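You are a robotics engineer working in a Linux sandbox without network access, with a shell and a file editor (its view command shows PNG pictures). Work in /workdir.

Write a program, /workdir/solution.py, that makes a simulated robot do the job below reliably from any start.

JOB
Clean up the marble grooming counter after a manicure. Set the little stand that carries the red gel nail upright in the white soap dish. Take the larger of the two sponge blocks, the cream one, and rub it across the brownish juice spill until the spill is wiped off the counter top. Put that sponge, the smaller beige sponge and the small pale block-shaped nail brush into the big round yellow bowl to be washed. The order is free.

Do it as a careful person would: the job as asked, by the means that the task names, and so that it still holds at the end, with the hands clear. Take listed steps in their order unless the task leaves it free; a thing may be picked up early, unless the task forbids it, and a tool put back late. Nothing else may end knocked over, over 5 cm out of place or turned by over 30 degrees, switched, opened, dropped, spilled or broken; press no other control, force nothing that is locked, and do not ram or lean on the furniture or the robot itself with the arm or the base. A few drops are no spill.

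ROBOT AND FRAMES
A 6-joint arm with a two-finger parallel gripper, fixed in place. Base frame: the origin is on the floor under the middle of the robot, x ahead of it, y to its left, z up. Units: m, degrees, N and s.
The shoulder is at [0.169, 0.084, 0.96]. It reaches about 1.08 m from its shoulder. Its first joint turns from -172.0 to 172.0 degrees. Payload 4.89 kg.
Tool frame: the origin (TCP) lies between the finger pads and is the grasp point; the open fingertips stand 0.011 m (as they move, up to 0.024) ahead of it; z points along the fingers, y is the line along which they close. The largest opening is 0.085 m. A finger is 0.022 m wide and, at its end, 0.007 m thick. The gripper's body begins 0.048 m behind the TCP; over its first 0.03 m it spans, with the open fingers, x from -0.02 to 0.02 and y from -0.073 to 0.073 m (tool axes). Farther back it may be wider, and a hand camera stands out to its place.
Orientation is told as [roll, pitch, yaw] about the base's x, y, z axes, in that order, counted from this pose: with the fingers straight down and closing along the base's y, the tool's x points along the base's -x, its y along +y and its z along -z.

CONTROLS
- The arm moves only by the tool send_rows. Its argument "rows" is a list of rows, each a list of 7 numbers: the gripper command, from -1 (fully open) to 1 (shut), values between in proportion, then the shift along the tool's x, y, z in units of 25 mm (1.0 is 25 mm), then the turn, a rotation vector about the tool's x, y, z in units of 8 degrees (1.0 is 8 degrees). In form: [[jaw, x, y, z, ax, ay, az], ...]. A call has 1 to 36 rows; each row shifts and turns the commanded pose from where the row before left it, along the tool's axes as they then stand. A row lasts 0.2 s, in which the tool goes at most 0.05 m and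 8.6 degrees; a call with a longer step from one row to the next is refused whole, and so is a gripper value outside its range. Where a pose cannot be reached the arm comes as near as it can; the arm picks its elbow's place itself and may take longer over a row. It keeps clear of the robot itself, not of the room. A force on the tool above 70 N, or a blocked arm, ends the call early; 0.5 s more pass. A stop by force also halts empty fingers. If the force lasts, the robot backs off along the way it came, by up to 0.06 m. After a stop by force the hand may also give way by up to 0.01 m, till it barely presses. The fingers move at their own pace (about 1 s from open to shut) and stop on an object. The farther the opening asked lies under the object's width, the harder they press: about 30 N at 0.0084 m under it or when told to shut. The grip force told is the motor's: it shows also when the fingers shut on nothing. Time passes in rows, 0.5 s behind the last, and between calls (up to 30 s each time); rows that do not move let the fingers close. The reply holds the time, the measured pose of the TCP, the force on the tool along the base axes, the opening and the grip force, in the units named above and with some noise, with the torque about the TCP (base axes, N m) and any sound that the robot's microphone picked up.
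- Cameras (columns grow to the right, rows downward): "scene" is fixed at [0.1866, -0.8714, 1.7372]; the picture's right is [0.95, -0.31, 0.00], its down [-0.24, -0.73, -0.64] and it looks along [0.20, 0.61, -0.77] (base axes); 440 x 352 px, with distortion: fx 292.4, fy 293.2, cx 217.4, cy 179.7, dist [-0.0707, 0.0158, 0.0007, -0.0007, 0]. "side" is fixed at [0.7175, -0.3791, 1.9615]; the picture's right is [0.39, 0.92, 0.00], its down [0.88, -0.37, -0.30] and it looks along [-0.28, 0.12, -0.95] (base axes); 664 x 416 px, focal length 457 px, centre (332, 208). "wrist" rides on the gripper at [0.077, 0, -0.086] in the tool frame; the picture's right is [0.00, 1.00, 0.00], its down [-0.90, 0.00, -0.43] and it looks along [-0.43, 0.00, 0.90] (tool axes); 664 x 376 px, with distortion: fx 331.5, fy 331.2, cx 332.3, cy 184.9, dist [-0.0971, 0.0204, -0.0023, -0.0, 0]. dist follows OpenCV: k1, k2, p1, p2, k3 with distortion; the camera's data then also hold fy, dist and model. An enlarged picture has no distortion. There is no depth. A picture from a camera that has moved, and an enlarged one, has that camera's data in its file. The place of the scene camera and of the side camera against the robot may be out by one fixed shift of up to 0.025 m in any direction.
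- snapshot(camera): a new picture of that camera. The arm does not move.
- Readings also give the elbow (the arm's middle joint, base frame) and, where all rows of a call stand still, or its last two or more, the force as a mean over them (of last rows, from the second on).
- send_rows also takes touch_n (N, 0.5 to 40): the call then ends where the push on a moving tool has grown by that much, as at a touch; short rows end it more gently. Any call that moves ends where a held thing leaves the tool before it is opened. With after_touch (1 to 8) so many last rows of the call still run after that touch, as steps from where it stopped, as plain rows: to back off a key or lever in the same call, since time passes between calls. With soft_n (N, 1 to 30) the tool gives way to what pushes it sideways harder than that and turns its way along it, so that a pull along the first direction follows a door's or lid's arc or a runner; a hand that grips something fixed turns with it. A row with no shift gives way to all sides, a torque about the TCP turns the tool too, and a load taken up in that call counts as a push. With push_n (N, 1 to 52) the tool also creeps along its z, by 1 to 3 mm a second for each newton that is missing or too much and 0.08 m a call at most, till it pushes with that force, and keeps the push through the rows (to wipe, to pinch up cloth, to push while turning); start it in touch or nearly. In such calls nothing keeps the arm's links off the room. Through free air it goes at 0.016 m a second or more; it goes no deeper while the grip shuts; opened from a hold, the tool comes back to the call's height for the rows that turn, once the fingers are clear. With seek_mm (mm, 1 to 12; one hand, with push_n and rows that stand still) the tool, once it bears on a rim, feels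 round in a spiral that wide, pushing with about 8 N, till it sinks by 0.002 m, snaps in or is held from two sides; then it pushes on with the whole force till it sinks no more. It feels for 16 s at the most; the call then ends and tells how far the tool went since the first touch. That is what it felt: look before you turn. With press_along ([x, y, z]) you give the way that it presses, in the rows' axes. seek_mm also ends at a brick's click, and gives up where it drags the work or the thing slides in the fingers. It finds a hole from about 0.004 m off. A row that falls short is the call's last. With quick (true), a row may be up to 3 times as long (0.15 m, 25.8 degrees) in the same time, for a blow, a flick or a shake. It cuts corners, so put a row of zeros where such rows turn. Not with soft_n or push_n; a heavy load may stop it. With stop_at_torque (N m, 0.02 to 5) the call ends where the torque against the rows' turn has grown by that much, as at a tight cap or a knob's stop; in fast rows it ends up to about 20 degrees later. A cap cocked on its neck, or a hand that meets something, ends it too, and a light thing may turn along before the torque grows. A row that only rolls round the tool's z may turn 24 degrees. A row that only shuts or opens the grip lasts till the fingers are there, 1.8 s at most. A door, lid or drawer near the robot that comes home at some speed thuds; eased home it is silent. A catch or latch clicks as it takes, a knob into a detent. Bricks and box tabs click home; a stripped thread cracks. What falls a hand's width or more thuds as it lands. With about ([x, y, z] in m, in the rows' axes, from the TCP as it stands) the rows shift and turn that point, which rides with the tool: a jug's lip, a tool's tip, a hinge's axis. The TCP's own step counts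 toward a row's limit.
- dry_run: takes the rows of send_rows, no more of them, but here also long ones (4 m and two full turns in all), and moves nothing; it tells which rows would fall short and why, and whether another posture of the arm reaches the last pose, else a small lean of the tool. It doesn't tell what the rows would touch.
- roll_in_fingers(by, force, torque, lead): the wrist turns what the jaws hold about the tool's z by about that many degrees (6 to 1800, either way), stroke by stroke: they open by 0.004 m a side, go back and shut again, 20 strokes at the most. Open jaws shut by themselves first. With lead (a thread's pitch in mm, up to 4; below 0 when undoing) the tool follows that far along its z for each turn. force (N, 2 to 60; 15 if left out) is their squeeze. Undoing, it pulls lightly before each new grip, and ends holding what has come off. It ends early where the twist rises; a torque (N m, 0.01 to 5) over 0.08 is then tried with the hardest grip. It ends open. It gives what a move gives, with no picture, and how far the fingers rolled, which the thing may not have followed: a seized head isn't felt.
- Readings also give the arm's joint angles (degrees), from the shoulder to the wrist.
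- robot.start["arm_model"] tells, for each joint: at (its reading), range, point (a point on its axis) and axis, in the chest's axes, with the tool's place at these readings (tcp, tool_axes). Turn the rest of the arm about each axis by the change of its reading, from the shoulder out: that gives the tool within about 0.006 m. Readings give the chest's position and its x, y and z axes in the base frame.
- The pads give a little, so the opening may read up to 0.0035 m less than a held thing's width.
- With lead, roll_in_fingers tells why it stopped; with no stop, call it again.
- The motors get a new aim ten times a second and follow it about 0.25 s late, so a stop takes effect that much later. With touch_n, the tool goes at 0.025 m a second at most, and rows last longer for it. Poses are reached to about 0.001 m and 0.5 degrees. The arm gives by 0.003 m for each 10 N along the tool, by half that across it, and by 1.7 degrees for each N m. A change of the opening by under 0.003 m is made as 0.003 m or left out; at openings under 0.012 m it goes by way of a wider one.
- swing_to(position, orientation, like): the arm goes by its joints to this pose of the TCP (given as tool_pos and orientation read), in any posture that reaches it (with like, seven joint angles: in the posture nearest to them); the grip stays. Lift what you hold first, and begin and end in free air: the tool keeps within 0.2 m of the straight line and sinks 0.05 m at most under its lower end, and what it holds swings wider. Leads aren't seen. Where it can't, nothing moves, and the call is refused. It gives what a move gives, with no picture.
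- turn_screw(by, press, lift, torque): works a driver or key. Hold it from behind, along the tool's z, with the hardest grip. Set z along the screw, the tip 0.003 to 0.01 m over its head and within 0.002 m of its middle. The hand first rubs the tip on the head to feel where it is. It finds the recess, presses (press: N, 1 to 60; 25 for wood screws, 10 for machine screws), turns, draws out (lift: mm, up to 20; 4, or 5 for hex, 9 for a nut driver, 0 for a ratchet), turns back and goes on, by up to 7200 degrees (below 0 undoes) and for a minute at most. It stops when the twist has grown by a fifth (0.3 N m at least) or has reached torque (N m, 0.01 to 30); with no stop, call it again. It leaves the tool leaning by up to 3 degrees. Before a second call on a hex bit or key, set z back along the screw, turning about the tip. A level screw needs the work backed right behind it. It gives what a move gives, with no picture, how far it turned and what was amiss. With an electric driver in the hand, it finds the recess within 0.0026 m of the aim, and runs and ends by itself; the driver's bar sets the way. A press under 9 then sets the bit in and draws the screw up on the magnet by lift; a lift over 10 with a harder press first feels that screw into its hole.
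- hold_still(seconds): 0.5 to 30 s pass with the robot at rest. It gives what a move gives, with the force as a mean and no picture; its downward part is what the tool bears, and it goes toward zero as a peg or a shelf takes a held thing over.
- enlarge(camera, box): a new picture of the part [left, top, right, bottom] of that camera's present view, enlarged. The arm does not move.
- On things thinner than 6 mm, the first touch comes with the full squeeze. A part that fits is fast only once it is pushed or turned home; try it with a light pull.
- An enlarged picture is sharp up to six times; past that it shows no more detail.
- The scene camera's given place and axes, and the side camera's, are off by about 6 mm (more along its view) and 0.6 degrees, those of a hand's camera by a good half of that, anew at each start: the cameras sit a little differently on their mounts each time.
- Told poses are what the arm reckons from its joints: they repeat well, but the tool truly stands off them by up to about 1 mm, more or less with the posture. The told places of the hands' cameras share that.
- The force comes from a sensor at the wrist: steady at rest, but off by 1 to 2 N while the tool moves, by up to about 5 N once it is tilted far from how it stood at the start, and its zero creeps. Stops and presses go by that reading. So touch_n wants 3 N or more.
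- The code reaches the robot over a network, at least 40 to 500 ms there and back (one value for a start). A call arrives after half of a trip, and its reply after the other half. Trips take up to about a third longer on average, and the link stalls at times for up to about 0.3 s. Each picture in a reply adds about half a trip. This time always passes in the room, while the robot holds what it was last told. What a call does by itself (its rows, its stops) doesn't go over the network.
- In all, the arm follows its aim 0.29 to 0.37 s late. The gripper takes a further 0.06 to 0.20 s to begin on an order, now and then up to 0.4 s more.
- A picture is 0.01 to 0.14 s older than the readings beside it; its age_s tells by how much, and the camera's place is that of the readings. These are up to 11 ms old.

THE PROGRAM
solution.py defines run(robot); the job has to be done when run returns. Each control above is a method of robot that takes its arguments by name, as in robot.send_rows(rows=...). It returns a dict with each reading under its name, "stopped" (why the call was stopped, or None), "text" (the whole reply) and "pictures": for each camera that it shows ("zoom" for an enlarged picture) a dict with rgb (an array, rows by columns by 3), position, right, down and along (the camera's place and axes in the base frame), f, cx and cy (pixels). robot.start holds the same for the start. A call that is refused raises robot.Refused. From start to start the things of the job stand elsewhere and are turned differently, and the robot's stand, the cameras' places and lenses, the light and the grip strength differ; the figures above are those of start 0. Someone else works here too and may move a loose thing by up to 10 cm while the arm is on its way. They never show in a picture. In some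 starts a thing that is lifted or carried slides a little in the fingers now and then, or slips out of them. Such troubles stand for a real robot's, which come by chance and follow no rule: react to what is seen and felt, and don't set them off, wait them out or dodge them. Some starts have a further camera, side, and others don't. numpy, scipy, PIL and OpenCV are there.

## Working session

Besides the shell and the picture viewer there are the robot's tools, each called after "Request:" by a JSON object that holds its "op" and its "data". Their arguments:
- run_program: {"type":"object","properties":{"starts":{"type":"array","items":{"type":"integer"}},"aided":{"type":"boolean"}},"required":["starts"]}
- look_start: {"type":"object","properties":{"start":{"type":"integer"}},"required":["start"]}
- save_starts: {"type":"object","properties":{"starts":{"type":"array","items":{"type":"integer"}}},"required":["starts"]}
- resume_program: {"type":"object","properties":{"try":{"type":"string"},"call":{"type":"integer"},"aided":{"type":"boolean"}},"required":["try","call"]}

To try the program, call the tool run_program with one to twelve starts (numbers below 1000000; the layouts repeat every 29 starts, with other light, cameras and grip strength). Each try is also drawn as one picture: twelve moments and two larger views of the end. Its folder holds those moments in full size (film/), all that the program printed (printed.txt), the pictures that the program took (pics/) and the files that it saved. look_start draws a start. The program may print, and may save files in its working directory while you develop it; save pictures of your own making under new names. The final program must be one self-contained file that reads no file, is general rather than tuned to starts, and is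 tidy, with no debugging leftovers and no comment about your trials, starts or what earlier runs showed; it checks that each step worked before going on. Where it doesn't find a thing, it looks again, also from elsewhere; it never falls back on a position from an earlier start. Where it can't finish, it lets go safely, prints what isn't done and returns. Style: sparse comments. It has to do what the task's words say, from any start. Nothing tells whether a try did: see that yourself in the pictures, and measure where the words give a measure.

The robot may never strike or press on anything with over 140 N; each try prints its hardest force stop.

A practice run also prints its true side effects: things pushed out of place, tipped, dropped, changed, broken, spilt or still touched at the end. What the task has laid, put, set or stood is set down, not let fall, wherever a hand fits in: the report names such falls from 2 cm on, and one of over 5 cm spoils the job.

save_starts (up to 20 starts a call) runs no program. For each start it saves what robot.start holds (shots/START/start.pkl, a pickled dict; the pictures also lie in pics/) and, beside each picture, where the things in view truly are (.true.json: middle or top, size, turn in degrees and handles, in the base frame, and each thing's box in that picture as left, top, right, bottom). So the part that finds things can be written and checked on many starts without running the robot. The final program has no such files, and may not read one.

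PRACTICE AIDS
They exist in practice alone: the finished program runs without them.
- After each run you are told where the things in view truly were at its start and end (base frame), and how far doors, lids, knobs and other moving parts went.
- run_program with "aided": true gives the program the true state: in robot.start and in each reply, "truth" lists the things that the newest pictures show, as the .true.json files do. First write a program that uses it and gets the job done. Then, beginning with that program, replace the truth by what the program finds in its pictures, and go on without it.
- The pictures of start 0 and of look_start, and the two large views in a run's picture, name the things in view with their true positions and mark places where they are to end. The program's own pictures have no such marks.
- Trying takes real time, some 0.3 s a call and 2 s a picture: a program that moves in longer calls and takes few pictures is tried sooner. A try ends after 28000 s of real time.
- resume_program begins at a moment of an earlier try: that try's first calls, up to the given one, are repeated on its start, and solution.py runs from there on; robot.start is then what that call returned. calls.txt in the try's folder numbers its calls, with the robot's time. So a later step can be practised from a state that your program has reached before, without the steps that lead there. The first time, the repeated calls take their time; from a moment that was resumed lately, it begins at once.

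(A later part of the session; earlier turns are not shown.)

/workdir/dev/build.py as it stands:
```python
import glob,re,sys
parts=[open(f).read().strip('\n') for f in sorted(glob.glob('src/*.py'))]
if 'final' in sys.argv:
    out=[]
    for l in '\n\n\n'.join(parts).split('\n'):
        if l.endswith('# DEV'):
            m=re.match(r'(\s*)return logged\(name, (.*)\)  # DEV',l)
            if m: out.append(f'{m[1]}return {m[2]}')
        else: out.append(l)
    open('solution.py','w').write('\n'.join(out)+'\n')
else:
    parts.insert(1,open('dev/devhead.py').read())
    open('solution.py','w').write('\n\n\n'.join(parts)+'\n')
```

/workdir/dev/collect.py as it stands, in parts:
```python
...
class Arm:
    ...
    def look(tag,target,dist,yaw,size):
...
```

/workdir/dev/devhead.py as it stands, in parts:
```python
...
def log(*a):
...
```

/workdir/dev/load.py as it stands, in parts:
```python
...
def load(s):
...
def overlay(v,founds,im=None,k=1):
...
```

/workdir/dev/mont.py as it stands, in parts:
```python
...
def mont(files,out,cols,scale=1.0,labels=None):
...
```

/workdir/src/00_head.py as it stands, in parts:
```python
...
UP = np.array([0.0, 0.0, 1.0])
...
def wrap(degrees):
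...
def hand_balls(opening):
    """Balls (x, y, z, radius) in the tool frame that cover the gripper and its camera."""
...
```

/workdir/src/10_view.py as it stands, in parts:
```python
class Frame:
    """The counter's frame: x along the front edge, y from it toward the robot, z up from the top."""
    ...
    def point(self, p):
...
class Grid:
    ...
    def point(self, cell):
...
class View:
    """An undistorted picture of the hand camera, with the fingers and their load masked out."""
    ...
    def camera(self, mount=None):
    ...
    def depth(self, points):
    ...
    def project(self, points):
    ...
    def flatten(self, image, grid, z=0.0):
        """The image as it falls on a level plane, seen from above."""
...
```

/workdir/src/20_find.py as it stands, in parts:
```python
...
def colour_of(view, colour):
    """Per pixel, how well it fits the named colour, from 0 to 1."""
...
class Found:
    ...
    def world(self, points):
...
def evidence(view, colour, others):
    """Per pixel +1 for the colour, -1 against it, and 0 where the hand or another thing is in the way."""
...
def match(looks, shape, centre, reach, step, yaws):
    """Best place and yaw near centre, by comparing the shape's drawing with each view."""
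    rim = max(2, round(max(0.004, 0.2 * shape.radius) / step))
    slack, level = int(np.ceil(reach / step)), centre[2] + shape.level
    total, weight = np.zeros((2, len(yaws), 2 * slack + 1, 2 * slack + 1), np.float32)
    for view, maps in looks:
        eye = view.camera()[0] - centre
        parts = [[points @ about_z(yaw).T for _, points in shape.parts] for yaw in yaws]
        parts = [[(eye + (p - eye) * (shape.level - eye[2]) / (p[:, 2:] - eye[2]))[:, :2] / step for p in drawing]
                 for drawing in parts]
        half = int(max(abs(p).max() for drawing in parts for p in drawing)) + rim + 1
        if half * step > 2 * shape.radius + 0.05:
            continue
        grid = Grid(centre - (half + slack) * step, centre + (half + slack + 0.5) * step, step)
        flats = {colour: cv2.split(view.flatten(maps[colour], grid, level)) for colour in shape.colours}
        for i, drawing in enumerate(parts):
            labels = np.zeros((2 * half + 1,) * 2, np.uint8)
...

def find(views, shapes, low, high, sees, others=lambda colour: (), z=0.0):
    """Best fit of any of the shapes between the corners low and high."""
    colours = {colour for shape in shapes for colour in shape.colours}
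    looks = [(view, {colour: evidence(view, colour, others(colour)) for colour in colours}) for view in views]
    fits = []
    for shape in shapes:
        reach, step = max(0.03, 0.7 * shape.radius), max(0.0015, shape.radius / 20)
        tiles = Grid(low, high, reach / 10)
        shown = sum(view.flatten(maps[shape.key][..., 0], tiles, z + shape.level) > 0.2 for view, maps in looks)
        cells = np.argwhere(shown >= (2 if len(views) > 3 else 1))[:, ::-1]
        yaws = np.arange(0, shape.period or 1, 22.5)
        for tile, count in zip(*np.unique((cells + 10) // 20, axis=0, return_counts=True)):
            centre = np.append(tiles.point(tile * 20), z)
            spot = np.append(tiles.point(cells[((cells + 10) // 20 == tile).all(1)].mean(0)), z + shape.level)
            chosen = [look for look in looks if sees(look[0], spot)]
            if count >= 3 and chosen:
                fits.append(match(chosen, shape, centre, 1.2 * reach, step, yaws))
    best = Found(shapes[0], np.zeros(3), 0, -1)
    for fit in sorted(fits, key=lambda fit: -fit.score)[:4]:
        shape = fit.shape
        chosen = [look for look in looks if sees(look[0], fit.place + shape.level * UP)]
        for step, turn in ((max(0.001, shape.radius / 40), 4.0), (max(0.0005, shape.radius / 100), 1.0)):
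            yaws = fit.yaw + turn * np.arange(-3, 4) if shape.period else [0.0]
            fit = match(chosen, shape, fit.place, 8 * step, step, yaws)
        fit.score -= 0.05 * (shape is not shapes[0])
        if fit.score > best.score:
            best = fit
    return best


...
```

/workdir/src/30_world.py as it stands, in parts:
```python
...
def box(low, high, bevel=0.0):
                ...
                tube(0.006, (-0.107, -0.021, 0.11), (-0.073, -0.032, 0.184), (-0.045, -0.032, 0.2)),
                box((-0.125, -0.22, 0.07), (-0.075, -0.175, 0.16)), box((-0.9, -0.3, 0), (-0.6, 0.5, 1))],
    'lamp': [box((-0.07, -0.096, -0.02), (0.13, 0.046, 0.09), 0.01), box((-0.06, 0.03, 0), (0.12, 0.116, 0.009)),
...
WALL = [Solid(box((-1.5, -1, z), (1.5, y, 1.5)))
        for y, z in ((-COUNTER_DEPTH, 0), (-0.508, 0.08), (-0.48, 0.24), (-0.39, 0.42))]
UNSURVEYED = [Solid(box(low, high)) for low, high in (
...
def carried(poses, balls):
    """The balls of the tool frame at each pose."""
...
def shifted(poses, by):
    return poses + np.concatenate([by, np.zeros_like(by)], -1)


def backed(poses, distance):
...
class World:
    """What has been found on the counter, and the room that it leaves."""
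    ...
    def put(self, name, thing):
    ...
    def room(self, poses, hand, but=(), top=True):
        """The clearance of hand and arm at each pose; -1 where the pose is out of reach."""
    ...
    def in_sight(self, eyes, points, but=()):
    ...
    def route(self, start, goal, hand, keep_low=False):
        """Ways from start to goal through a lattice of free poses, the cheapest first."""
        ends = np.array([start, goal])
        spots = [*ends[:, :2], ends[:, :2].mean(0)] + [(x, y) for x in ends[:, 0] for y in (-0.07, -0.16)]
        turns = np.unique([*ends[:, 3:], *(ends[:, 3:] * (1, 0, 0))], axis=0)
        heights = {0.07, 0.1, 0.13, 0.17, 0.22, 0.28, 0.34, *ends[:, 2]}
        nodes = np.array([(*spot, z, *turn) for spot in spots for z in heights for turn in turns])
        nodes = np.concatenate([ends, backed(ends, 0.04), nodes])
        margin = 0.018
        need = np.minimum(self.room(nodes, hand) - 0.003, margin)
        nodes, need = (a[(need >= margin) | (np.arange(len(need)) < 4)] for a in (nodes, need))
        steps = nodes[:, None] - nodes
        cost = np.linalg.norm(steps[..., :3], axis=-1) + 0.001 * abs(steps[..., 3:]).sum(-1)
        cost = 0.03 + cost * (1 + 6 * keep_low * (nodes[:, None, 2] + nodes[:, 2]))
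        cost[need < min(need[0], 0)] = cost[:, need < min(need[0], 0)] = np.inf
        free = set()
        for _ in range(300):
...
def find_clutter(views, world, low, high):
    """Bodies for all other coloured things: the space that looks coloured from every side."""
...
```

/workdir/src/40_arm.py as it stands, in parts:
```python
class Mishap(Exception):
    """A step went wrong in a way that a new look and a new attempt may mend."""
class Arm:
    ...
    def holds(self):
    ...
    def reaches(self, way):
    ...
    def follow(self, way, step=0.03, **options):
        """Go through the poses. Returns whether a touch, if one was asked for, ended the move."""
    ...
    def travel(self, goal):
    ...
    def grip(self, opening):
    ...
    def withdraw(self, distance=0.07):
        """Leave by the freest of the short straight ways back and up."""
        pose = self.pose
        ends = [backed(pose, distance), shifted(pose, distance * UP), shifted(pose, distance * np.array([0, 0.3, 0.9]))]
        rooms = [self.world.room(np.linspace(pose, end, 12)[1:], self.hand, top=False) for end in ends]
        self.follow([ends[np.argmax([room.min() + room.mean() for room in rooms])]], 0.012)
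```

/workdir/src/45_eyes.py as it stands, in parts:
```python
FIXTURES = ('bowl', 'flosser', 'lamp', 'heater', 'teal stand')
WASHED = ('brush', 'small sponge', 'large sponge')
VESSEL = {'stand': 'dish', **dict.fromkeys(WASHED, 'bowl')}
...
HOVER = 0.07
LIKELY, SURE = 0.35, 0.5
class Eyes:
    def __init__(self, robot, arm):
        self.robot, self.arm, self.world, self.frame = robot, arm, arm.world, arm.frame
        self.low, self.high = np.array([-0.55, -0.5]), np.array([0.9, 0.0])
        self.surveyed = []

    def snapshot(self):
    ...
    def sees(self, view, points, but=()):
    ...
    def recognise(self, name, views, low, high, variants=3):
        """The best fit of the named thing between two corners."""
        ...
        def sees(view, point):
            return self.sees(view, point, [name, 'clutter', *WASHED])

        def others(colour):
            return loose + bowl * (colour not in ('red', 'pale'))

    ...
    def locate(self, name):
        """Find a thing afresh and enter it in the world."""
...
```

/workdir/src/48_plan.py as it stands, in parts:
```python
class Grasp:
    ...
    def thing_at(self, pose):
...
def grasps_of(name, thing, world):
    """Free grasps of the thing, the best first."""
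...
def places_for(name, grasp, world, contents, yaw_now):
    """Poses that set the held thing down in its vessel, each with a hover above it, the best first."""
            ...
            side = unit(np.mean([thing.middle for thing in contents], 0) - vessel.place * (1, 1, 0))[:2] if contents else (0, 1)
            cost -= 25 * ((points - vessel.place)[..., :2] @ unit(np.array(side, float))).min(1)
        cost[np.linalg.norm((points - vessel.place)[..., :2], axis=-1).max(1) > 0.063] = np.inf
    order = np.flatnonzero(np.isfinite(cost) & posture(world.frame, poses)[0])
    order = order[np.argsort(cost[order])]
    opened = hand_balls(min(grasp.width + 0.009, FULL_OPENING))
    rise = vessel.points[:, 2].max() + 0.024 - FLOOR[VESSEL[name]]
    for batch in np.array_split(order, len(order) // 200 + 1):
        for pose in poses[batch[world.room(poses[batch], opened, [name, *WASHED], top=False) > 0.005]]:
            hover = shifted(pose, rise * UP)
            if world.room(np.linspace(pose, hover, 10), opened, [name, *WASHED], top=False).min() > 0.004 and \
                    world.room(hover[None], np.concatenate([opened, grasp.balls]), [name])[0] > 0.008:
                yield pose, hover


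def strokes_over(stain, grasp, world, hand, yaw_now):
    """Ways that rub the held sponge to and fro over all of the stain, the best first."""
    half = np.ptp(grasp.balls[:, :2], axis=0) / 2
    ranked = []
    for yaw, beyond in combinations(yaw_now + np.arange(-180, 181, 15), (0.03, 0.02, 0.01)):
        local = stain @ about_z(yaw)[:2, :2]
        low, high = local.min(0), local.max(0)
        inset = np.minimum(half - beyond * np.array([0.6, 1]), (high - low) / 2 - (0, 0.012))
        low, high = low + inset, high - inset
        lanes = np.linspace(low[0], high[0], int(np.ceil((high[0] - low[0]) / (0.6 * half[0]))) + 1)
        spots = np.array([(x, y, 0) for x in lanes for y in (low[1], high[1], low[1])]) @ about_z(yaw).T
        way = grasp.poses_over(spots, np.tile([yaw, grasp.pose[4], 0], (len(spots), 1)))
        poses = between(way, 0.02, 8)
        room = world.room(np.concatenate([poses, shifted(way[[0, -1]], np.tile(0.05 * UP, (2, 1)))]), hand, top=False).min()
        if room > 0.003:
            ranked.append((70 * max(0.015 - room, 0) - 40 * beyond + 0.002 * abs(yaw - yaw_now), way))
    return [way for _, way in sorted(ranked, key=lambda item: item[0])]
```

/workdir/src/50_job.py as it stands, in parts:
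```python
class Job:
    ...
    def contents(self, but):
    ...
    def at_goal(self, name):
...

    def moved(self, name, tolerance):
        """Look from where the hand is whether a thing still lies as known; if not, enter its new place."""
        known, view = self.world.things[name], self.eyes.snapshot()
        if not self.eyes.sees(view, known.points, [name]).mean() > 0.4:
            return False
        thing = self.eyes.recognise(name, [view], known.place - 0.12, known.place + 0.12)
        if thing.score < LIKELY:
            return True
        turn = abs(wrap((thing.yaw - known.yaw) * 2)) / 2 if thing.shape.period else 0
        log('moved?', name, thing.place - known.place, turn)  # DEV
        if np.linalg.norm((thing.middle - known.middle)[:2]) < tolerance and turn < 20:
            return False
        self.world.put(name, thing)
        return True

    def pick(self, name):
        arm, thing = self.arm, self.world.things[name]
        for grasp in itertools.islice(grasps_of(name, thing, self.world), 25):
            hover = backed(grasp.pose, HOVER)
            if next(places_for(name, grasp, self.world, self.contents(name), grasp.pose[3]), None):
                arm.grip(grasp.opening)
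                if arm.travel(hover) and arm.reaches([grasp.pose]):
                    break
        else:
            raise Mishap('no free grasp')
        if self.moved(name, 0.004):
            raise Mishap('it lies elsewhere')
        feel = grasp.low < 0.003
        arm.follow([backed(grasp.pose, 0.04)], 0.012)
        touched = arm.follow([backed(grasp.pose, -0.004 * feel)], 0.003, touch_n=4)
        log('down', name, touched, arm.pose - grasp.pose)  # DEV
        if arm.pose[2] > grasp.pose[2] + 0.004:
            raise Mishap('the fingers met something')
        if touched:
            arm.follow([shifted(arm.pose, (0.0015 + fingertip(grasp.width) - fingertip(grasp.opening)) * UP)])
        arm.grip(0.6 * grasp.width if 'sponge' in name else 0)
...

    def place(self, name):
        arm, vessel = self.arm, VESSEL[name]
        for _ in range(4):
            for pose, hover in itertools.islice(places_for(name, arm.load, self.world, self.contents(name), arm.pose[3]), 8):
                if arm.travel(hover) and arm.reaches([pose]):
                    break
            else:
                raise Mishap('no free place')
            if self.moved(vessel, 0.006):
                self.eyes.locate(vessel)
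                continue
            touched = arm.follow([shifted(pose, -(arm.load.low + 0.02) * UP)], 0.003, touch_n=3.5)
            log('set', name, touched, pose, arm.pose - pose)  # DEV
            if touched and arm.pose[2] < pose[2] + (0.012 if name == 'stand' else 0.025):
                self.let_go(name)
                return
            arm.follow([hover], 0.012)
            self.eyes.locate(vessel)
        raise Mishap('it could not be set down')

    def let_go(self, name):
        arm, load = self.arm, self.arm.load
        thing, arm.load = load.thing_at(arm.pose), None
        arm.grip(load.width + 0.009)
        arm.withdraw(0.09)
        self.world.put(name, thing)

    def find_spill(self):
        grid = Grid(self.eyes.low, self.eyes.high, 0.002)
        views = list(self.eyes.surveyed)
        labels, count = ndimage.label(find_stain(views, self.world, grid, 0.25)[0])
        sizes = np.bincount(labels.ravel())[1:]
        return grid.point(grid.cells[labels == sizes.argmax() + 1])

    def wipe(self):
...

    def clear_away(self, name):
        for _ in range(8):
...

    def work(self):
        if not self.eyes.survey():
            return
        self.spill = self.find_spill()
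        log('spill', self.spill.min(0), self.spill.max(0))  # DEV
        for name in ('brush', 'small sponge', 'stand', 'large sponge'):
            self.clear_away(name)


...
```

Request:
{"op": "run_program", "data": {"starts": [0]}}

```text
start 0: the program crashed; ended at 479 s after 335 calls; force stops 0; side effects: facesponge is still touched; facesponge was laid on the spill, not wiped over it; picture: runs/008_start0/film.png
truly, at the start (base frame, m): gel nail stand middle [0.803, -0.247, 0.856], turned 171.0 degrees; soap dish top [0.233, -0.559, 0.845], turned -45.0 degrees; face sponge middle [0.53, -0.742, 0.855]; spinbowl top [0.75, -0.113, 0.844], turned -45.0 degrees; makeup sponge middle [0.495, -0.354, 0.854]; nail brush middle [0.41, -0.348, 0.846], turned -126.0 degrees
truly, at the end (base frame, m): gel nail stand middle [0.234, -0.559, 0.86], turned 150.0 degrees; soap dish top [0.233, -0.559, 0.845], turned -45.0 degrees; face sponge middle [0.5, -0.669, 1.007]; spinbowl top [0.75, -0.113, 0.844], turned -45.0 degrees; makeup sponge middle [0.732, -0.087, 0.858]; nail brush middle [0.41, -0.348, 0.846], turned -126.0 degrees; flosser wand middle [0.541, -0.569, 1.056], turned -135.0 degrees; flosser hose middle [0.518, -0.647, 0.918]; demister switch middle [0.59, -0.774, 1.125], turned to -0.0 degrees (shut 0.0, open 50.0); water flosser plug middle [0.642, -0.755, 0.97], turned -135.0 degrees; water flosser middle [0.608, -0.594, 0.929], turned -135.0 degrees; flosser dial middle [0.559, -0.545, 0.89], turned to 0.0 degrees (shut 0.0, open 180.0); water flosser cord middle [0.634, -0.719, 0.869]; hair dryer middle [0.254, -0.727, 0.882], turned 175.0 degrees; soap dish middle [0.233, -0.559, 0.863], turned -45.0 degrees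; hair dryer switch middle [0.21, -0.761, 0.882], turned to -0.0 degrees (shut 0.0, open 50.0)
truly, parts that move: flosser dial turns from 0 (shut) to 180 (open) degrees: 0 at the start, 0 to 0 on the way, 0 at the end; demister switch turns from 0 (shut) to 50 (open) degrees: -0 at the start, -0 to -0 on the way, -0 at the end; nail lamp button slides from 0 (shut) to 3 (open) mm: -0 at the start, -0 to -0 on the way, -0 at the end; third brown hair serum pump slides from 0 (shut) to 13 (open) mm: -0 at the start, -0 to -0 on the way, -0 at the end; hair dryer switch turns from 0 (shut) to 50 (open) degrees: -0 at the start, -0 to -0 on the way, -0 at the end; roller heater switch turns from 0 (shut) to 50 (open) degrees: -0 at the start, -0 to -0 on the way, -0 at the end; roller heater lid turns from 0 (shut) to 105 (open) degrees: -0 at the start, -0 to -0 on the way, -0 at the end; towel warmer dial turns from 0 (shut) to 180 (open) degrees: 0 at the start, 0 to 0 on the way, 0 at the end
solution.py:944: RuntimeWarning: invalid value encountered in sqrt
  target = cells.reshape(-1, 3)[np.argmax(wanted * ndimage.uniform_filter(wanted, 7, mode='constant') ** 0.5)]
Traceback (most recent call last):
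  File "solution.py", line 1264, in run
    job.work()
    ~~~~~~~~^^
  File "solution.py", line 1257, in work
    self.clear_away(name)
    ~~~~~~~~~~~~~~~^^^^^^
  File "solution.py", line 1234, in clear_away
    if not self.eyes.locate(name):
           ~~~~~~~~~~~~~~~~^^^^^^
  File "solution.py", line 961, in locate
    thing = self.inspect(name, guess) or self.search(name, guess.place)
                                         ~~~~~~~~~~~^^^^^^^^^^^^^^^^^^^
  File "solution.py", line 945, in search
    view = self.look_at(target, 0.33, views, but)
  File "solution.py", line 847, in look_at
    cost[order] += 0.3 * (~self.world.in_sight(eyes[order, None], around, but)).sum(1)
                           ~~~~~~~~~~~~~~~~~~~^^^^^^^^^^^^^^^^^^^^^^^^^^^^^^^^
  File "solution.py", line 631, in in_sight
    return self.gaps(np.concatenate([line, 0 * line[..., :1]], -1), (*but, 'unsurveyed'), 0.001) > 0
           ~~~~~~~~~^^^^^^^^^^^^^^^^^^^^^^^^^^^^^^^^^^^^^^^^^^^^^^^^^^^^^^^^^^^^^^^^^^^^^^^^^^^^
  File "solution.py", line 611, in gaps
    least, most = low.min(0), high.max(0)
                  ~~~~~~~^^^
ValueError: zero-size array to reduction operation minimum which has no identity
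```

```bash
cd /workdir && ls runs/008_start0 && grep -v ' pic ' runs/008_start0/log.txt | cut -c1-170 | head -130
```

```text
calls.txt
film
film.png
kept.pkl
log.txt
pics
printed.txt
solution.py
   27 frame 45 [ 0.3394 -0.3394  0.8413] [ 0.002   0.0033 -0.0029  0.0028  0.0037 -0.0037] 10
   27   see 8 bowl 0 0.94 [ 0.45  -0.132  0.   ] 0
   27   see 8 flosser 0 0.75 [ 0.01  -0.302  0.   ] 0
   27   see 8 lamp 0 0.85 [ 0.22 -0.31  0.  ] 0
   27   see 8 heater 0 0.87 [ 0.552 -0.352  0.   ] 0
   27   see 8 teal stand 0 0.72 [ 0.22  -0.091  0.   ] 103
   27   see 8 dish p 0.90 [-0.231 -0.08   0.   ] 93
   27   see 8 large sponge 0 0.92 [-0.149 -0.42   0.   ] -5
   27   see 8 small sponge 0 0.87 [ 0.1   -0.121  0.   ] 20
   27   see 8 stand 0 0.63 [ 0.393 -0.263  0.   ] 39
   27   see 8 brush 0 0.81 [ 0.044 -0.057  0.   ] 9
   27 spill [-0.11 -0.17] [-0.034 -0.07 ]
   43   see 9 brush 0 0.85 [ 0.044 -0.057  0.   ] 9
   47   see 10 brush 0 0.84 [ 0.044 -0.057  0.   ] 9
   47 grasp brush [   0.0445   -0.057     0.0249 -171.        0.        0.    ] w 0.024 0.046 room 0.02237 0
   47 grasp brush [ 0.0445 -0.057   0.0249  9.      0.      0.    ] w 0.024 0.046 room 0.02237 0
   47 grasp brush [   0.0466   -0.0567    0.0265 -171.      -10.        0.    ] w 0.024 0.046 room 0.02165 0.12
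   54   see 11 brush 2 0.57 [-0.046 -0.09   0.   ] 290
   54 moved? brush [-0.09  -0.033  0.   ] 78.5
   54 MISHAP brush it lies elsewhere [   0.0583   -0.0546    0.0952 -171.      -10.2       0.5   ] 0.0464 0
   58   see 12 brush 1 0.48 [-0.053 -0.144  0.   ] 42
   62   see 13 brush 0 0.88 [ 0.044 -0.056  0.   ] 10
   62 grasp brush [   0.044    -0.056     0.0249 -170.        0.        0.    ] w 0.024 0.046 room 0.02299 0
   62 grasp brush [ 0.044  -0.056   0.0249 10.      0.      0.    ] w 0.024 0.046 room 0.02299 0
   62 grasp brush [   0.0461   -0.0556    0.0265 -170.      -10.        0.    ] w 0.024 0.046 room 0.02233 0.12
   66   see 14 brush 1 0.58 [-0.063 -0.093  0.   ] 49
   66 moved? brush [-0.107  -0.0365  0.    ] 39
   66 MISHAP brush it lies elsewhere [   0.0582   -0.0532    0.0957 -169.7     -10.        0.    ] 0.0464 0.1
   71   see 15 brush 1 0.48 [-0.053 -0.144  0.   ] 42
   74   see 16 brush 0 0.89 [ 0.044 -0.056  0.   ] 10
   74 grasp brush [   0.044    -0.056     0.0249 -170.        0.        0.    ] w 0.024 0.046 room 0.02299 0
   74 grasp brush [ 0.044  -0.056   0.0249 10.      0.      0.    ] w 0.024 0.046 room 0.02299 0
   74 grasp brush [   0.0461   -0.0556    0.0265 -170.      -10.        0.    ] w 0.024 0.046 room 0.02233 0.12
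   78   see 17 brush 2 0.57 [-0.046 -0.09   0.   ] 289
   78 moved? brush [-0.0895 -0.034   0.    ] 80.5
   78 MISHAP brush it lies elsewhere [   0.058    -0.0536    0.0963 -170.2      -9.7       0.1   ] 0.0464 0.1
   83   see 18 brush 1 0.48 [-0.053 -0.144  0.   ] 41
   86   see 19 brush 0 0.88 [ 0.044 -0.056  0.   ] 10
   86 grasp brush [   0.044    -0.056     0.0249 -170.        0.        0.    ] w 0.024 0.046 room 0.02299 0
   86 grasp brush [ 0.044  -0.056   0.0249 10.      0.      0.    ] w 0.024 0.046 room 0.02299 0
   86 grasp brush [   0.0461   -0.0556    0.0265 -170.      -10.        0.    ] w 0.024 0.046 room 0.02233 0.12
   91   see 20 brush 2 0.57 [-0.045 -0.09   0.   ] 290
   91 moved? brush [-0.089 -0.034  0.   ] 79.5
   91 MISHAP brush it lies elsewhere [   0.0587   -0.0536    0.0959 -170.1     -10.1       0.    ] 0.0464 0.2
   95   see 21 brush 1 0.48 [-0.053 -0.144  0.   ] 42
   99   see 22 brush 0 0.88 [ 0.044 -0.056  0.   ] 10
   99 grasp brush [   0.044    -0.056     0.0249 -170.        0.        0.    ] w 0.024 0.046 room 0.02299 0
   99 grasp brush [ 0.044  -0.056   0.0249 10.      0.      0.    ] w 0.024 0.046 room 0.02299 0
   99 grasp brush [   0.0461   -0.0556    0.0265 -170.      -10.        0.    ] w 0.024 0.046 room 0.02233 0.12
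  103   see 23 brush 2 0.57 [-0.045 -0.09   0.   ] 291
  103 moved? brush [-0.089 -0.034  0.   ] 78.5
  103 MISHAP brush it lies elsewhere [   0.0583   -0.0537    0.0952 -170.2     -10.3       0.    ] 0.0464 0.1
  108   see 24 brush 1 0.48 [-0.053 -0.144  0.   ] 42
  111   see 25 brush 0 0.88 [ 0.044 -0.056  0.   ] 10
  111 grasp brush [   0.044    -0.056     0.0249 -170.        0.        0.    ] w 0.024 0.046 room 0.02299 0
  111 grasp brush [ 0.044  -0.056   0.0249 10.      0.      0.    ] w 0.024 0.046 room 0.02299 0
  111 grasp brush [   0.0461   -0.0556    0.0265 -170.      -10.        0.    ] w 0.024 0.046 room 0.02233 0.12
  116   see 26 brush 2 0.59 [-0.064 -0.09   0.   ] 60
  116 moved? brush [-0.108 -0.034  0.   ] 50.5
  116 MISHAP brush it lies elsewhere [   0.0583   -0.0525    0.0955 -169.8     -10.1      -0.2   ] 0.0464 0
  120   see 27 brush 1 0.47 [-0.053 -0.144  0.   ] 41
  123   see 28 brush 0 0.89 [ 0.044 -0.056  0.   ] 10
  123 grasp brush [   0.0445   -0.0555    0.0249 -170.        0.        0.    ] w 0.024 0.046 room 0.02316 0
  123 grasp brush [ 0.0445 -0.0555  0.0249 10.      0.      0.    ] w 0.024 0.046 room 0.02316 0
  123 grasp brush [   0.0466   -0.0551    0.0265 -170.      -10.        0.    ] w 0.024 0.046 room 0.02251 0.12
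  128   see 29 brush 2 0.58 [-0.065 -0.091  0.   ] 60
  128 moved? brush [-0.109 -0.035  0.   ] 50.5
  128 MISHAP brush it lies elsewhere [   0.0587   -0.0533    0.0954 -170.2     -10.2       0.1   ] 0.0464 0
  132   see 30 brush 1 0.47 [-0.053 -0.144  0.   ] 42
  136   see 31 brush 0 0.88 [ 0.044 -0.056  0.   ] 10
  136 grasp brush [   0.044    -0.056     0.0249 -170.        0.        0.    ] w 0.024 0.046 room 0.02299 0
  136 grasp brush [ 0.044  -0.056   0.0249 10.      0.      0.    ] w 0.024 0.046 room 0.02299 0
  136 grasp brush [   0.0461   -0.0556    0.0265 -170.      -10.        0.    ] w 0.024 0.046 room 0.02233 0.12
  140   see 32 brush 1 0.58 [-0.063 -0.092  0.   ] 49
  140 moved? brush [-0.107 -0.036  0.   ] 39
  140 MISHAP brush it lies elsewhere [   0.0577   -0.0533    0.0958 -169.9     -10.       -0.1   ] 0.0464 0.1
  145   see 33 small sponge 0 0.95 [ 0.1   -0.121  0.   ] 20
  149   see 34 small sponge 0 0.94 [ 0.1   -0.121  0.   ] 20
  149 grasp small sponge [   0.1005   -0.121     0.0314 -159.5       0.        0.    ] w 0.041 0.063 room 0.03 0
  155   see 35 small sponge 0 0.95 [ 0.1   -0.122  0.   ] 19
  155 moved? small sponge [-0.0005 -0.0005  0.    ] 1
  161 down small sponge False [-0.0004 -0.0003  0.0002  0.1    -0.1     0.1   ]
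  162 grip 0.0257 4.5
  171   see 36 bowl 0 0.30 [ 0.45  -0.085  0.   ] 0
  174   see 37 bowl 0 0.84 [ 0.45  -0.133  0.   ] 0
  177   see 38 bowl 0 0.97 [ 0.45  -0.131  0.   ] 0
  181   see 39 bowl 0 0.16 [ 0.497 -0.138  0.   ] 0
  184   see 40 bowl 0 0.84 [ 0.45  -0.132  0.   ] 0
  187   see 41 bowl 0 0.97 [ 0.45  -0.132  0.   ] 0
  191   see 42 bowl 0 0.30 [ 0.449 -0.085  0.   ] 0
  194   see 43 bowl 0 0.84 [ 0.45  -0.133  0.   ] 0
  197   see 44 bowl 0 0.97 [ 0.45  -0.132  0.   ] 0
  202   see 45 bowl 0 0.31 [ 0.452 -0.085  0.   ] 0
  204   see 46 bowl 0 0.84 [ 0.45  -0.132  0.   ] 0
  207   see 47 bowl 0 0.97 [ 0.45  -0.132  0.   ] 0
  207 MISHAP small sponge it could not be set down [  0.3601  -0.1075   0.2934 -90.1    -15.1     20.    ] 0.0257 3.9
  212   see 48 small sponge 0 0.32 [ 0.34  -0.177  0.   ] 57
  215   see 49 small sponge 0 0.00 [ 0.378 -0.115  0.   ] 30
  215   see 49 small sponge p 0.65 [ 0.395 -0.114  0.004] 54
  221   see 50 small sponge 0 0.30 [ 0.306 -0.214  0.009] 48
  221   see 50 small sponge 0 0.61 [ 0.306 -0.214  0.009] 49
  225   see 51 small sponge 0 0.56 [ 0.256 -0.234  0.009] 128
  225 grasp small sponge [  0.2524  -0.2294   0.0429 -52.     -30.       0.    ] w 0.041 0.051 room 0.001101 1.513
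  232   see 52 small sponge 0 0.88 [ 0.295 -0.214  0.009] 34
  232 moved? small sponge [0.0385 0.02   0.    ] 86
  232 MISHAP small sponge it lies elsewhere [  0.2304  -0.2014   0.1038 -52.1    -29.7     -0.3   ] 0.0515 0
  237   see 53 small sponge 0 0.91 [ 0.295 -0.215  0.009] 33
  241   see 54 small sponge 0 0.91 [ 0.295 -0.215  0.009] 33
  241 grasp small sponge [   0.2922   -0.2113    0.0416 -236.5      30.        0.    ] w 0.051 0.073 room 0.01024 0.9231
  249   see 55 small sponge 0 0.91 [ 0.294 -0.215  0.009] 33
  249 moved? small sponge [-0.001   0.0005  0.    ] 0
  256 down small sponge False [-0.0003  0.0006  0.0001 -0.2     0.1     0.2   ]
  257 grip 0.0324 3.5
  278 stop stopped in row 5: the force on the tool changed by as much as was asked; the commanded pose now lies on the row's line, as far along as the tool got
  278 set small sponge True [  0.4559  -0.1052   0.0375 -90.      30.1      0.    ] [ 0.      0.0001 -0.0038  0.      0.      0.    ]
  284   see 57 small sponge p 0.75 [ 0.457 -0.097  0.004] -3
  288   see 58 small sponge p 0.79 [ 0.457 -0.098  0.004] 2
  291   see 59 stand 0 0.86 [ 0.394 -0.264  0.   ] 36
  294   see 60 stand 0 0.85 [ 0.394 -0.264  0.   ] 38
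  294 grasp stand [  0.393   -0.2647   0.0367  38.     -10.       0.    ] w 0.0132 0.0352 room 0.005038 0.7473
  302   see 61 stand 0 0.77 [ 0.393 -0.262  0.   ] 38
  302 moved? stand [-0.0005  0.0015  0.    ] 0
  308 down stand False [-0.0001 -0.0006  0.0013  0.1    -0.     -0.4   ]
  310 grip 0.0129 29.7
  320   see 62 dish p 0.70 [-0.228 -0.079  0.   ] 72
  320 moved? dish [0.003 0.001 0.   ] 21
  323   see 63 dish p 0.88 [-0.23 -0.08  0.  ] 90
  325   see 64 dish p 0.88 [-0.23 -0.08  0.  ] 90
  328   see 65 dish p 0.70 [-0.228 -0.079  0.   ] 69
  328 moved? dish [0.002 0.001 0.   ] 21
```

```bash
cd /workdir && grep -v ' pic ' runs/008_start0/log.txt | cut -c1-170 | sed -n '131,175p'; cat > dev/kept.py <<'E'
exec(open('dev/load.py').read())
def kept(run):
    K=pickle.load(open(f'runs/{run}/kept.pkl','rb')); F=Frame(); F.__dict__.update(K[-1]['frame'])
    V=[]
    for k in K:
        G=Frame(); G.__dict__.update(k['frame'])
        h=carried(k['pose'],k['hand']); h[:,:3]=F.point(G.origin+h[:,:3]@G.axes.T)
        V.append(View(k['picture'],F,h))
    return K,F,V
def show(V,idx,cols=3,scale=.7,out='dev/m1.png'):
    mont([(V[i].rgb[...,::-1]*(0.6+0.4*V[i].valid[...,None])).astype(np.uint8) for i in idx],out,cols,scale,list(idx))
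if __name__=='__main__' and len(sys.argv)>2 and sys.argv[0].endswith('kept.py'):
    K,F,V=kept(sys.argv[1]); show(V,[int(a) for a in sys.argv[2:]])
E
python dev/kept.py 008_start0 11 36 39 61 62 56
```

```text
  331   see 66 dish p 0.89 [-0.23 -0.08  0.  ] 87
  333   see 67 dish p 0.88 [-0.23 -0.08  0.  ] 90
  336   see 68 dish p 0.71 [-0.229 -0.079  0.   ] 72
  336 moved? dish [0.001 0.001 0.   ] 18
  342 stop stopped in row 25: the force on the tool changed by as much as was asked; the commanded pose now lies on the row's line, as far along as the tool got
  342 set stand True [ -0.2315  -0.081    0.0432  15.     -10.       0.    ] [-0.0004 -0.0001 -0.0015  0.2     0.      0.    ]
  348   see 69 stand 0 0.83 [-0.23  -0.081  0.005] 14
  350   see 70 stand 0 0.81 [-0.23  -0.081  0.005] 16
  355   see 71 large sponge 0 0.94 [-0.149 -0.42   0.   ] -5
  361   see 72 large sponge 0 0.94 [-0.149 -0.421  0.   ] -5
  361 grasp large sponge [-0.149  -0.4207  0.0278 -5.      0.      0.    ] w 0.061 0.083 room 0.01331 0.04858
  370   see 73 large sponge 0 0.94 [-0.149 -0.421  0.   ] -5
  370 moved? large sponge [0.0001 0.0001 0.    ] 0
  376 down large sponge False [ 0.0003  0.0005 -0.0004  0.2     0.1     0.    ]
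  379 grip 0.0386 6.8
  381 MISHAP large sponge no room to wipe [-0.1484 -0.4215  0.0957 -5.2     0.1     0.3   ] 0.0382 5.7
  386   see 74 large sponge 0 0.52 [-0.11  -0.397  0.   ] 80
  397   see 75 large sponge 0 0.44 [-0.113 -0.477  0.   ] 107
  397   see 75 large sponge 0 0.52 [-0.117 -0.487  0.   ] 20
  404   see 76 large sponge 0 0.52 [-0.167 -0.377  0.   ] 20
  404 grasp large sponge [-0.1674 -0.377   0.0278 20.5     0.      0.    ] w 0.061 0.083 room 0.02208 0
  418   see 77 large sponge 0 0.93 [-0.141 -0.437  0.   ] 146
  418 moved? large sponge [ 0.0268 -0.0596  0.    ] 54
  418 MISHAP large sponge it lies elsewhere [-0.1674 -0.3771  0.098  20.5     0.1     0.3   ] 0.0831 0.1
  423   see 78 large sponge 0 0.94 [-0.141 -0.437  0.   ] 146
  434   see 79 large sponge 0 0.94 [-0.141 -0.437  0.   ] 146
  434 grasp large sponge [ -0.1432  -0.4355   0.0304 -33.5    -20.       0.    ] w 0.061 0.083 room 0.0137 0.261
  439   see 80 large sponge 0 0.92 [-0.141 -0.437  0.   ] 147
  439 moved? large sponge [ 0.     -0.0005  0.    ] 1
  446 down large sponge False [-0.0001 -0.0004 -0.0003  0.1     0.3    -0.2   ]
  448 grip 0.0386 6.1
  450 MISHAP large sponge no room to wipe [ -0.1631  -0.422    0.0944 -33.6    -19.9      0.2   ] 0.0382 5.1
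  456   see 81 large sponge 1 0.50 [-0.127 -0.448  0.   ] 158
  463   see 82 large sponge 0 0.29 [-0.214 -0.465  0.   ] 89
  463   see 82 large sponge 0 0.54 [-0.095 -0.415  0.   ] 96
  467   see 83 large sponge 0 0.00 [-0.016 -0.412  0.   ] 30
  467   see 83 large sponge 1 0.35 [-0.093 -0.364  0.   ] 138
  479   see 84 large sponge 1 0.37 [-0.087 -0.333  0.   ] 64
  479   see 84 large sponge 0 0.57 [-0.184 -0.298  0.   ] 55
```

View /workdir/dev/m1.png

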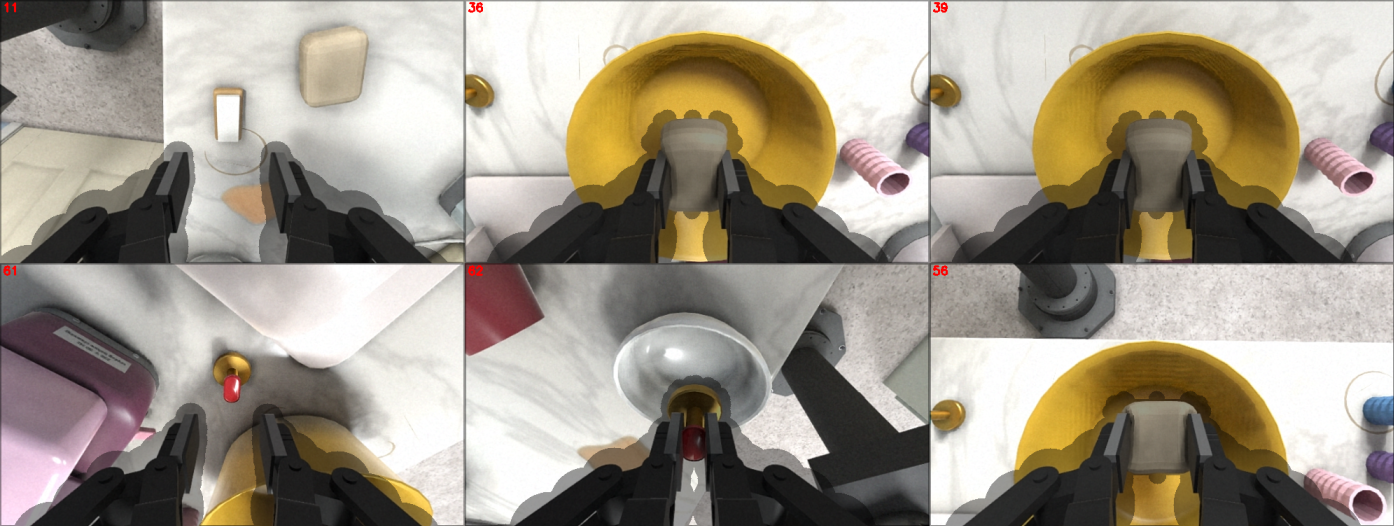

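```bash
cd /workdir && cat >> dev/kept.py <<'E'
class FakeArm:
    def __init__(s,W): s.world=W; s.frame=W.frame; s.load=None
def offline(run,n=9):
    K,F,V=kept(run); W=World(F); E=Eyes(None,FakeArm(W)); E.surveyed=V[:n]
    for name in (*FIXTURES,'dish','large sponge','small sponge','stand','brush'):
        t=E.recognise(name,V[:n],E.low,E.high,variants=1)
        if t.score>LIKELY: W.put(name,t)
    del W.bodies['unsurveyed']; W.bodies['clutter']=find_clutter(V[:n],W,E.low,E.high)
    return K,F,V,W,E
E
cat > dev/t16.py <<'E'
exec(open('dev/kept.py').read())
K,F,V,W,E=offline('008_start0')
b=W.things['brush']
for i in (9,10,11,12):
    f=E.recognise('brush',[V[i]],b.place-.03,b.place+.03,1); print(i,f.score,f.place)
ims=[]
for i in (11,12):
    u=V[i].project(b.place).astype(int); sl=np.s_[max(u[1]-70,0):u[1]+70,u[0]-70:u[0]+70]
    ims+=[overlay(V[i],[b])[sl],cv2.cvtColor((colour_of(V[i],'wood')[sl]*255).astype(np.uint8),8)]
mont(ims,'dev/m1.png',4,2)
t=W.things['large sponge']; g=next(grasps_of('large sponge',t,W)); del W.bodies['large sponge']
J=Job.__new__(Job); J.world=W; J.eyes=E; st=J.find_spill()
hand=np.concatenate([hand_balls(.038),g.balls])
t0=time.time(); ws=strokes_over(st,g,W,hand,-5); print(len(ws),time.time()-t0, ws[0] if ws else None)
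t0=time.time(); print(next(W.route(backed(g.pose,.07),shifted(ws[0][0],.04*UP),hand,True),None),time.time()-t0)
print(W.room(np.array([shifted(backed(g.pose,.07),z*UP) for z in np.arange(0,.15,.02)]),hand))
E
python dev/t16.py
```

```text
9 0.8482338786125183 [ 0.044 -0.057  0.   ]
10 0.8305885195732117 [ 0.0445 -0.0575  0.    ]
11 0.9070444703102112 [ 0.0435 -0.057   0.    ]
12 0.3485879898071289 [ 0.0135 -0.0265  0.    ]
48 0.12383413314819336 [[-0.0944 -0.1657  0.0278 -5.      0.      0.    ]
 [-0.086  -0.0686  0.0278 -5.      0.      0.    ]
 [-0.0944 -0.1657  0.0278 -5.      0.      0.    ]
 [-0.0761 -0.1673  0.0278 -5.      0.      0.    ]
 [-0.0676 -0.0702  0.0278 -5.      0.      0.    ]
 [-0.0761 -0.1673  0.0278 -5.      0.      0.    ]
 [-0.0577 -0.1689  0.0278 -5.      0.      0.    ]
 [-0.0492 -0.0718  0.0278 -5.      0.      0.    ]
 [-0.0577 -0.1689  0.0278 -5.      0.      0.    ]]
None 0.18305325508117676
[ 0.0144 -0.0008 -1.     -1.     -1.     -1.     -1.     -1.    ]
```

View /workdir/dev/m1.png

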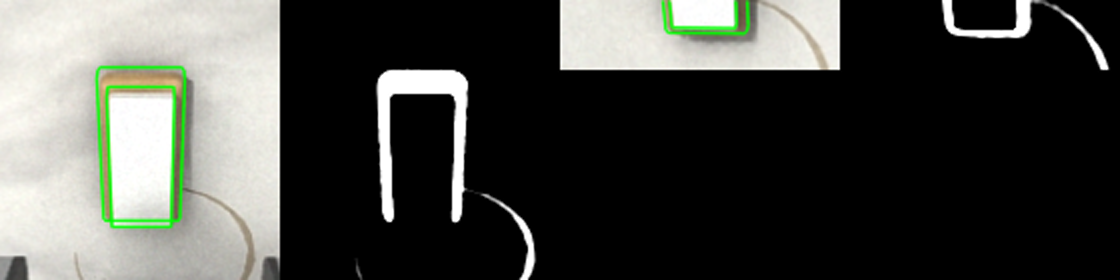

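```bash
cd /workdir && python - <<'E'
def sub(f,*pairs):
    s=open(f).read()
    for a,b in pairs:
        assert s.count(a)==1,(f,a,s.count(a))
        s=s.replace(a,b)
    open(f,'w').write(s)
open('dev/sub.py','w').write('''def sub(f,*pairs):
    f='/workdir/src/'+f; s=open(f).read()
    for a,b in pairs:
        assert s.count(a)==1,(f,a,s.count(a))
        s=s.replace(a,b)
    open(f,'w').write(s)
''')
s=open('src/20_find.py').read()
a=s.index('def find(views'); b=s.index('DISH = ')
s=s[:a]+'''def find(views, shapes, low, high, sees, others, z=0.0):
    """Best fit of any of the shapes between the corners low and high; the first shape is the likeliest."""
    colours = {colour for shape in shapes for colour in shape.colours}
    looks = [(view, {colour: evidence(view, colour, others(colour)) for colour in colours}) for view in views]
    best = Found(shapes[0], np.zeros(3), 0, -1)
    for shape in shapes:
        reach, step = max(0.03, 0.7 * shape.radius), max(0.0015, shape.radius / 20)
        tiles = Grid(np.array(low[:2]) - shape.radius / 2, np.array(high[:2]) + shape.radius / 2, reach / 12)
        shown = sum(view.flatten(maps[shape.key][..., 0], tiles, z + shape.level) > 0.2 for view, maps in looks)
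        cells = np.argwhere(shown >= (2 if len(views) > 3 else 1))[:, ::-1]
        fits = []
        for tile, count in zip(*np.unique(cells // 24, axis=0, return_counts=True)):
            spot = np.append(tiles.point(cells[(cells // 24 == tile).all(1)].mean(0)), z + shape.level)
            chosen = [look for look in looks if count >= 3 and sees(look[0], spot)]
            if chosen:
                centre = np.append(tiles.point(tile * 24 + 12), z)
                fits.append(match(chosen, shape, centre, 1.3 * reach, step, np.arange(0, shape.period or 1, 15)))
        for fit in sorted(fits, key=lambda fit: -fit.score)[:3]:
            chosen = [look for look in looks if sees(look[0], fit.place + shape.level * UP)]
            for step, turn in ((max(0.001, shape.radius / 40), 4.0), (max(0.0005, shape.radius / 100), 1.0)):
                yaws = fit.yaw + turn * np.arange(-3, 4) if shape.period else [0.0]
                fit = match(chosen, shape, fit.place, 8 * step, step, yaws)
            fit.score -= 0.08 * (shape is not shapes[0])
            best = max(best, fit, key=lambda fit: fit.score)
    return best


'''+s[b:]
open('src/20_find.py','w').write(s)
sub('src/30_world.py',
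(", (-0.48, 0.24), (-0.39, 0.42))]",", (-0.48, 0.24))]"),
("box((-0.9, -0.3, 0), (-0.6, 0.5, 1))],","box((-0.9, -0.3, 0), (-0.6, 0.5, 1)),\n                box((-0.9, -0.3, 0.41), (-0.255, -0.085, 1))],"),
("least, most = low.min(0), high.max(0)","least, most = low.min(0, initial=9), high.max(0, initial=-9)"),
("        nodes = np.concatenate([ends, backed(ends, 0.04), nodes])\n",
"""        chance = np.random.default_rng(0)
        strays = start + chance.beta(0.3, 0.3, (300, 1)) * (goal - start) + chance.normal(0, (0.06, 0.06, 0.04, 15, 8, 8), (300, 6))
        nodes = np.concatenate([ends, backed(ends, 0.04), nodes, strays])
"""))
sub('src/40_arm.py',
('''        """Leave by the freest of the short straight ways back and up."""''','''        """Leave backward or upward, whichever is freer."""'''),
(", shifted(pose, distance * np.array([0, 0.3, 0.9]))]","]"))
sub('src/45_eyes.py',
('''        eye = view.camera()[0]
        return (shown > 0) & (np.linalg.norm((points - eye)[..., :2], axis=-1) < 0.5) & self.world.in_sight(eye, points, but)
''','''        return (shown > 0) & self.faces(view, points, but)

    def faces(self, view, points, but):
        eye = view.camera()[0]
        return (np.linalg.norm((points - eye)[..., :2], axis=-1) < 0.5) & self.world.in_sight(eye, points, but)
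'''),
("return self.sees(view, point, [name, 'clutter', *WASHED])","return view.depth(point) > 0.05 and self.faces(view, point, [name, 'clutter', *WASHED])"),
("return loose + bowl * (colour not in ('red', 'pale'))","return loose + bowl * (colour not in ('red', 'pale')) + self.stain * (colour == 'brown')"),
("        self.surveyed = []\n","        self.surveyed, self.stain = [], []\n"),
("ndimage.uniform_filter(wanted, 7, mode='constant') ** 0.5","abs(ndimage.uniform_filter(wanted, 7, mode='constant')) ** 0.5"),
)
sub('src/48_plan.py',
("poses[batch[world.room(poses[batch], opened, [name, *WASHED], top=False) > 0.005]]","poses[batch[world.room(shifted(poses[batch], 0.005 * UP), opened, [name, *WASHED], top=False) > 0.005]]"),
("np.linspace(pose, hover, 10), opened","np.linspace(pose, hover, 12)[1:], opened"),
("shifted(way[[0, -1]], np.tile(0.05 * UP, (2, 1)))","shifted(way[[0, -1]], 0.05 * UP)"))
s=open('src/50_job.py').read()
a=s.index('    def moved('); b=s.index('    def pick(')
s=s[:a]+'''    def still_there(self, name, tolerance):
        """Check from where the hand is that a thing lies as it was found."""
        known, view = self.world.things[name], self.eyes.snapshot()
        if self.eyes.faces(view, known.points, [name]).mean() < 0.6:
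            return True
        thing = self.eyes.recognise(name, [view], known.place - 0.02, known.place + 0.02)
        turn = abs(wrap((thing.yaw - known.yaw) * 2)) / 2 if name in VESSEL else 0
        log('moved?', name, thing.place - known.place, turn)  # DEV
        return thing.score >= LIKELY and np.linalg.norm((thing.middle - known.middle)[:2]) < tolerance and turn < 20

'''+s[b:]
a=s.index('    def place('); b=s.index('    def find_spill(')
s=s[:a]+'''    def place(self, name):
        arm, vessel = self.arm, VESSEL[name]
        for pose, hover in itertools.islice(places_for(name, arm.load, self.world, self.contents(name), arm.pose[3]), 8):
            if arm.travel(hover) and arm.reaches([pose]):
                break
        else:
            raise Mishap('no free place')
        if not self.still_there(vessel, 0.006):
            self.eyes.locate(vessel)
            raise Mishap(f'the {vessel} stands elsewhere')
        touched = arm.follow([shifted(pose, -(arm.load.low + 0.02) * UP)], 0.003, touch_n=3.5)
        log('set', name, touched, pose, arm.pose - pose)  # DEV
        if not touched or arm.pose[2] > pose[2] + (0.025 if name == 'stand' else 0.04):
            arm.follow([hover], 0.012)
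            self.eyes.locate(vessel)
            raise Mishap('it did not come to rest in its place')
        self.let_go(name)

    def put_back(self, name):
        """Set the held thing down where it was taken, or else right below."""
        arm, taken = self.arm, self.arm.load.pose
        if arm.travel(backed(taken, HOVER)):
            arm.follow([backed(taken, 0.015)], 0.003, touch_n=4)
        arm.follow([shifted(arm.pose, -arm.pose[2] * UP)], 0.003, touch_n=4)
        self.let_go(name)

    def let_go(self, name):
        arm, load = self.arm, self.arm.load
        thing, arm.load = load.thing_at(arm.pose), None
        arm.grip(load.width + 0.009)
        arm.withdraw(0.09)
        self.world.put(name, thing)

'''+s[b:]
a=s.index('    def clear_away('); b=s.index('    def work(')
s=s[:a]+'''    def recover(self, name):
        arm = self.arm
        if arm.load is not None and not arm.holds():
            self.world.things[name] = arm.load.thing_at(arm.pose)
            self.world.things[name].place[2] = 0
            arm.load = None
        if arm.pose[2] < 0.08:
            arm.withdraw(0.05)

    def clear_away(self, name):
        arm = self.arm
        for _ in range(10):
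            try:
                if arm.load is None:
                    if not (VESSEL[name] in self.world.things or self.eyes.locate(VESSEL[name])) or not self.eyes.locate(name):
                        return
                    self.done[name] = self.at_goal(name)
                    if self.done[name]:
                        return
                    self.pick(name)
                if name == 'large sponge' and not self.done['spill']:
                    self.wipe()
                self.place(name)
            except Mishap as mishap:
                log('MISHAP', name, mishap, self.arm.pose, self.arm.width, self.arm.state['grasp_force'])  # DEV
                self.recover(name)
        if arm.load is not None:
            self.put_back(name)

'''+s[b:]
s=s.replace("if self.moved(name, 0.004):","if not self.still_there(name, 0.004):")
s=s.replace("        self.spill = self.find_spill()\n","        self.spill = self.find_spill()\n        self.eyes.stain = [np.pad(self.spill, ((0, 0), (0, 1)))]\n")
open('src/50_job.py','w').write(s)
sub('src/30_world.py',("    return poses + np.concatenate([by, np.zeros_like(by)], -1)","    return poses + np.concatenate([by, 0 * by], -1)"))
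E
sed -i 's/^print(W.room.*//; s/^mont(ims.*//' dev/t16.py; cat >> dev/t16.py <<'E'
E.stain=[np.pad(st,((0,0),(0,1)))]
for i,n in ((11,'brush'),(36,'bowl'),(39,'bowl'),(56,'bowl')):
    t0=time.time(); k=W.things[n]; f=E.recognise(n,[V[i]],k.place-.02,k.place+.02); print(i,n,f.score,f.place-k.place,time.time()-t0)
for i in (9,11,33): 
    t0=time.time(); f=E.recognise('brush',[V[i]],E.low,E.high); print(f.score,f.place,time.time()-t0)
E
python dev/t16.py
```

```text
9 0.8474400043487549 [ 0.0442 -0.0568  0.    ]
10 0.8292357921600342 [ 0.0447 -0.0573  0.    ]
11 0.9013487696647644 [ 0.0437 -0.0568  0.    ]
12 0.29932650923728943 [ 0.0182 -0.0843  0.    ]
48 0.11330342292785645 [[-0.0944 -0.1657  0.0278 -5.      0.      0.    ]
 [-0.086  -0.0686  0.0278 -5.      0.      0.    ]
 [-0.0944 -0.1657  0.0278 -5.      0.      0.    ]
 [-0.0761 -0.1673  0.0278 -5.      0.      0.    ]
 [-0.0676 -0.0702  0.0278 -5.      0.      0.    ]
 [-0.0761 -0.1673  0.0278 -5.      0.      0.    ]
 [-0.0577 -0.1689  0.0278 -5.      0.      0.    ]
 [-0.0492 -0.0718  0.0278 -5.      0.      0.    ]
 [-0.0577 -0.1689  0.0278 -5.      0.      0.    ]]
[[-0.149  -0.4196  0.0978 -5.      0.      0.    ]
 [-0.1779 -0.3614  0.0829 -4.2361  1.3302 -1.8481]
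 [-0.1813 -0.3036  0.0848  1.2517  9.7337  3.5323]
 [-0.0895 -0.1882  0.0646 -4.1376 -0.6934  0.7462]
 [-0.0944 -0.1657  0.0678 -5.      0.      0.    ]] 0.24360156059265137
11 brush 0.9019587635993958 [-0.0012 -0.0002  0.    ] 0.1704108715057373
36 bowl 0.6950438618659973 [0.001  0.0015 0.    ] 0.04061102867126465
39 bowl 0.7058709263801575 [0.001  0.0015 0.    ] 0.043489933013916016
56 bowl 0.5308395624160767 [0.001  0.0015 0.    ] 0.037305593490600586
0.8475251793861389 [ 0.0438 -0.0572  0.    ] 0.48901867866516113
0.8994098901748657 [ 0.0433 -0.0572  0.    ] 0.2997868061065674
0.8598032593727112 [ 0.0438 -0.0567  0.    ] 0.3481898307800293
```

```bash
cd /workdir && python dev/build.py
```

```text
(no output)
```

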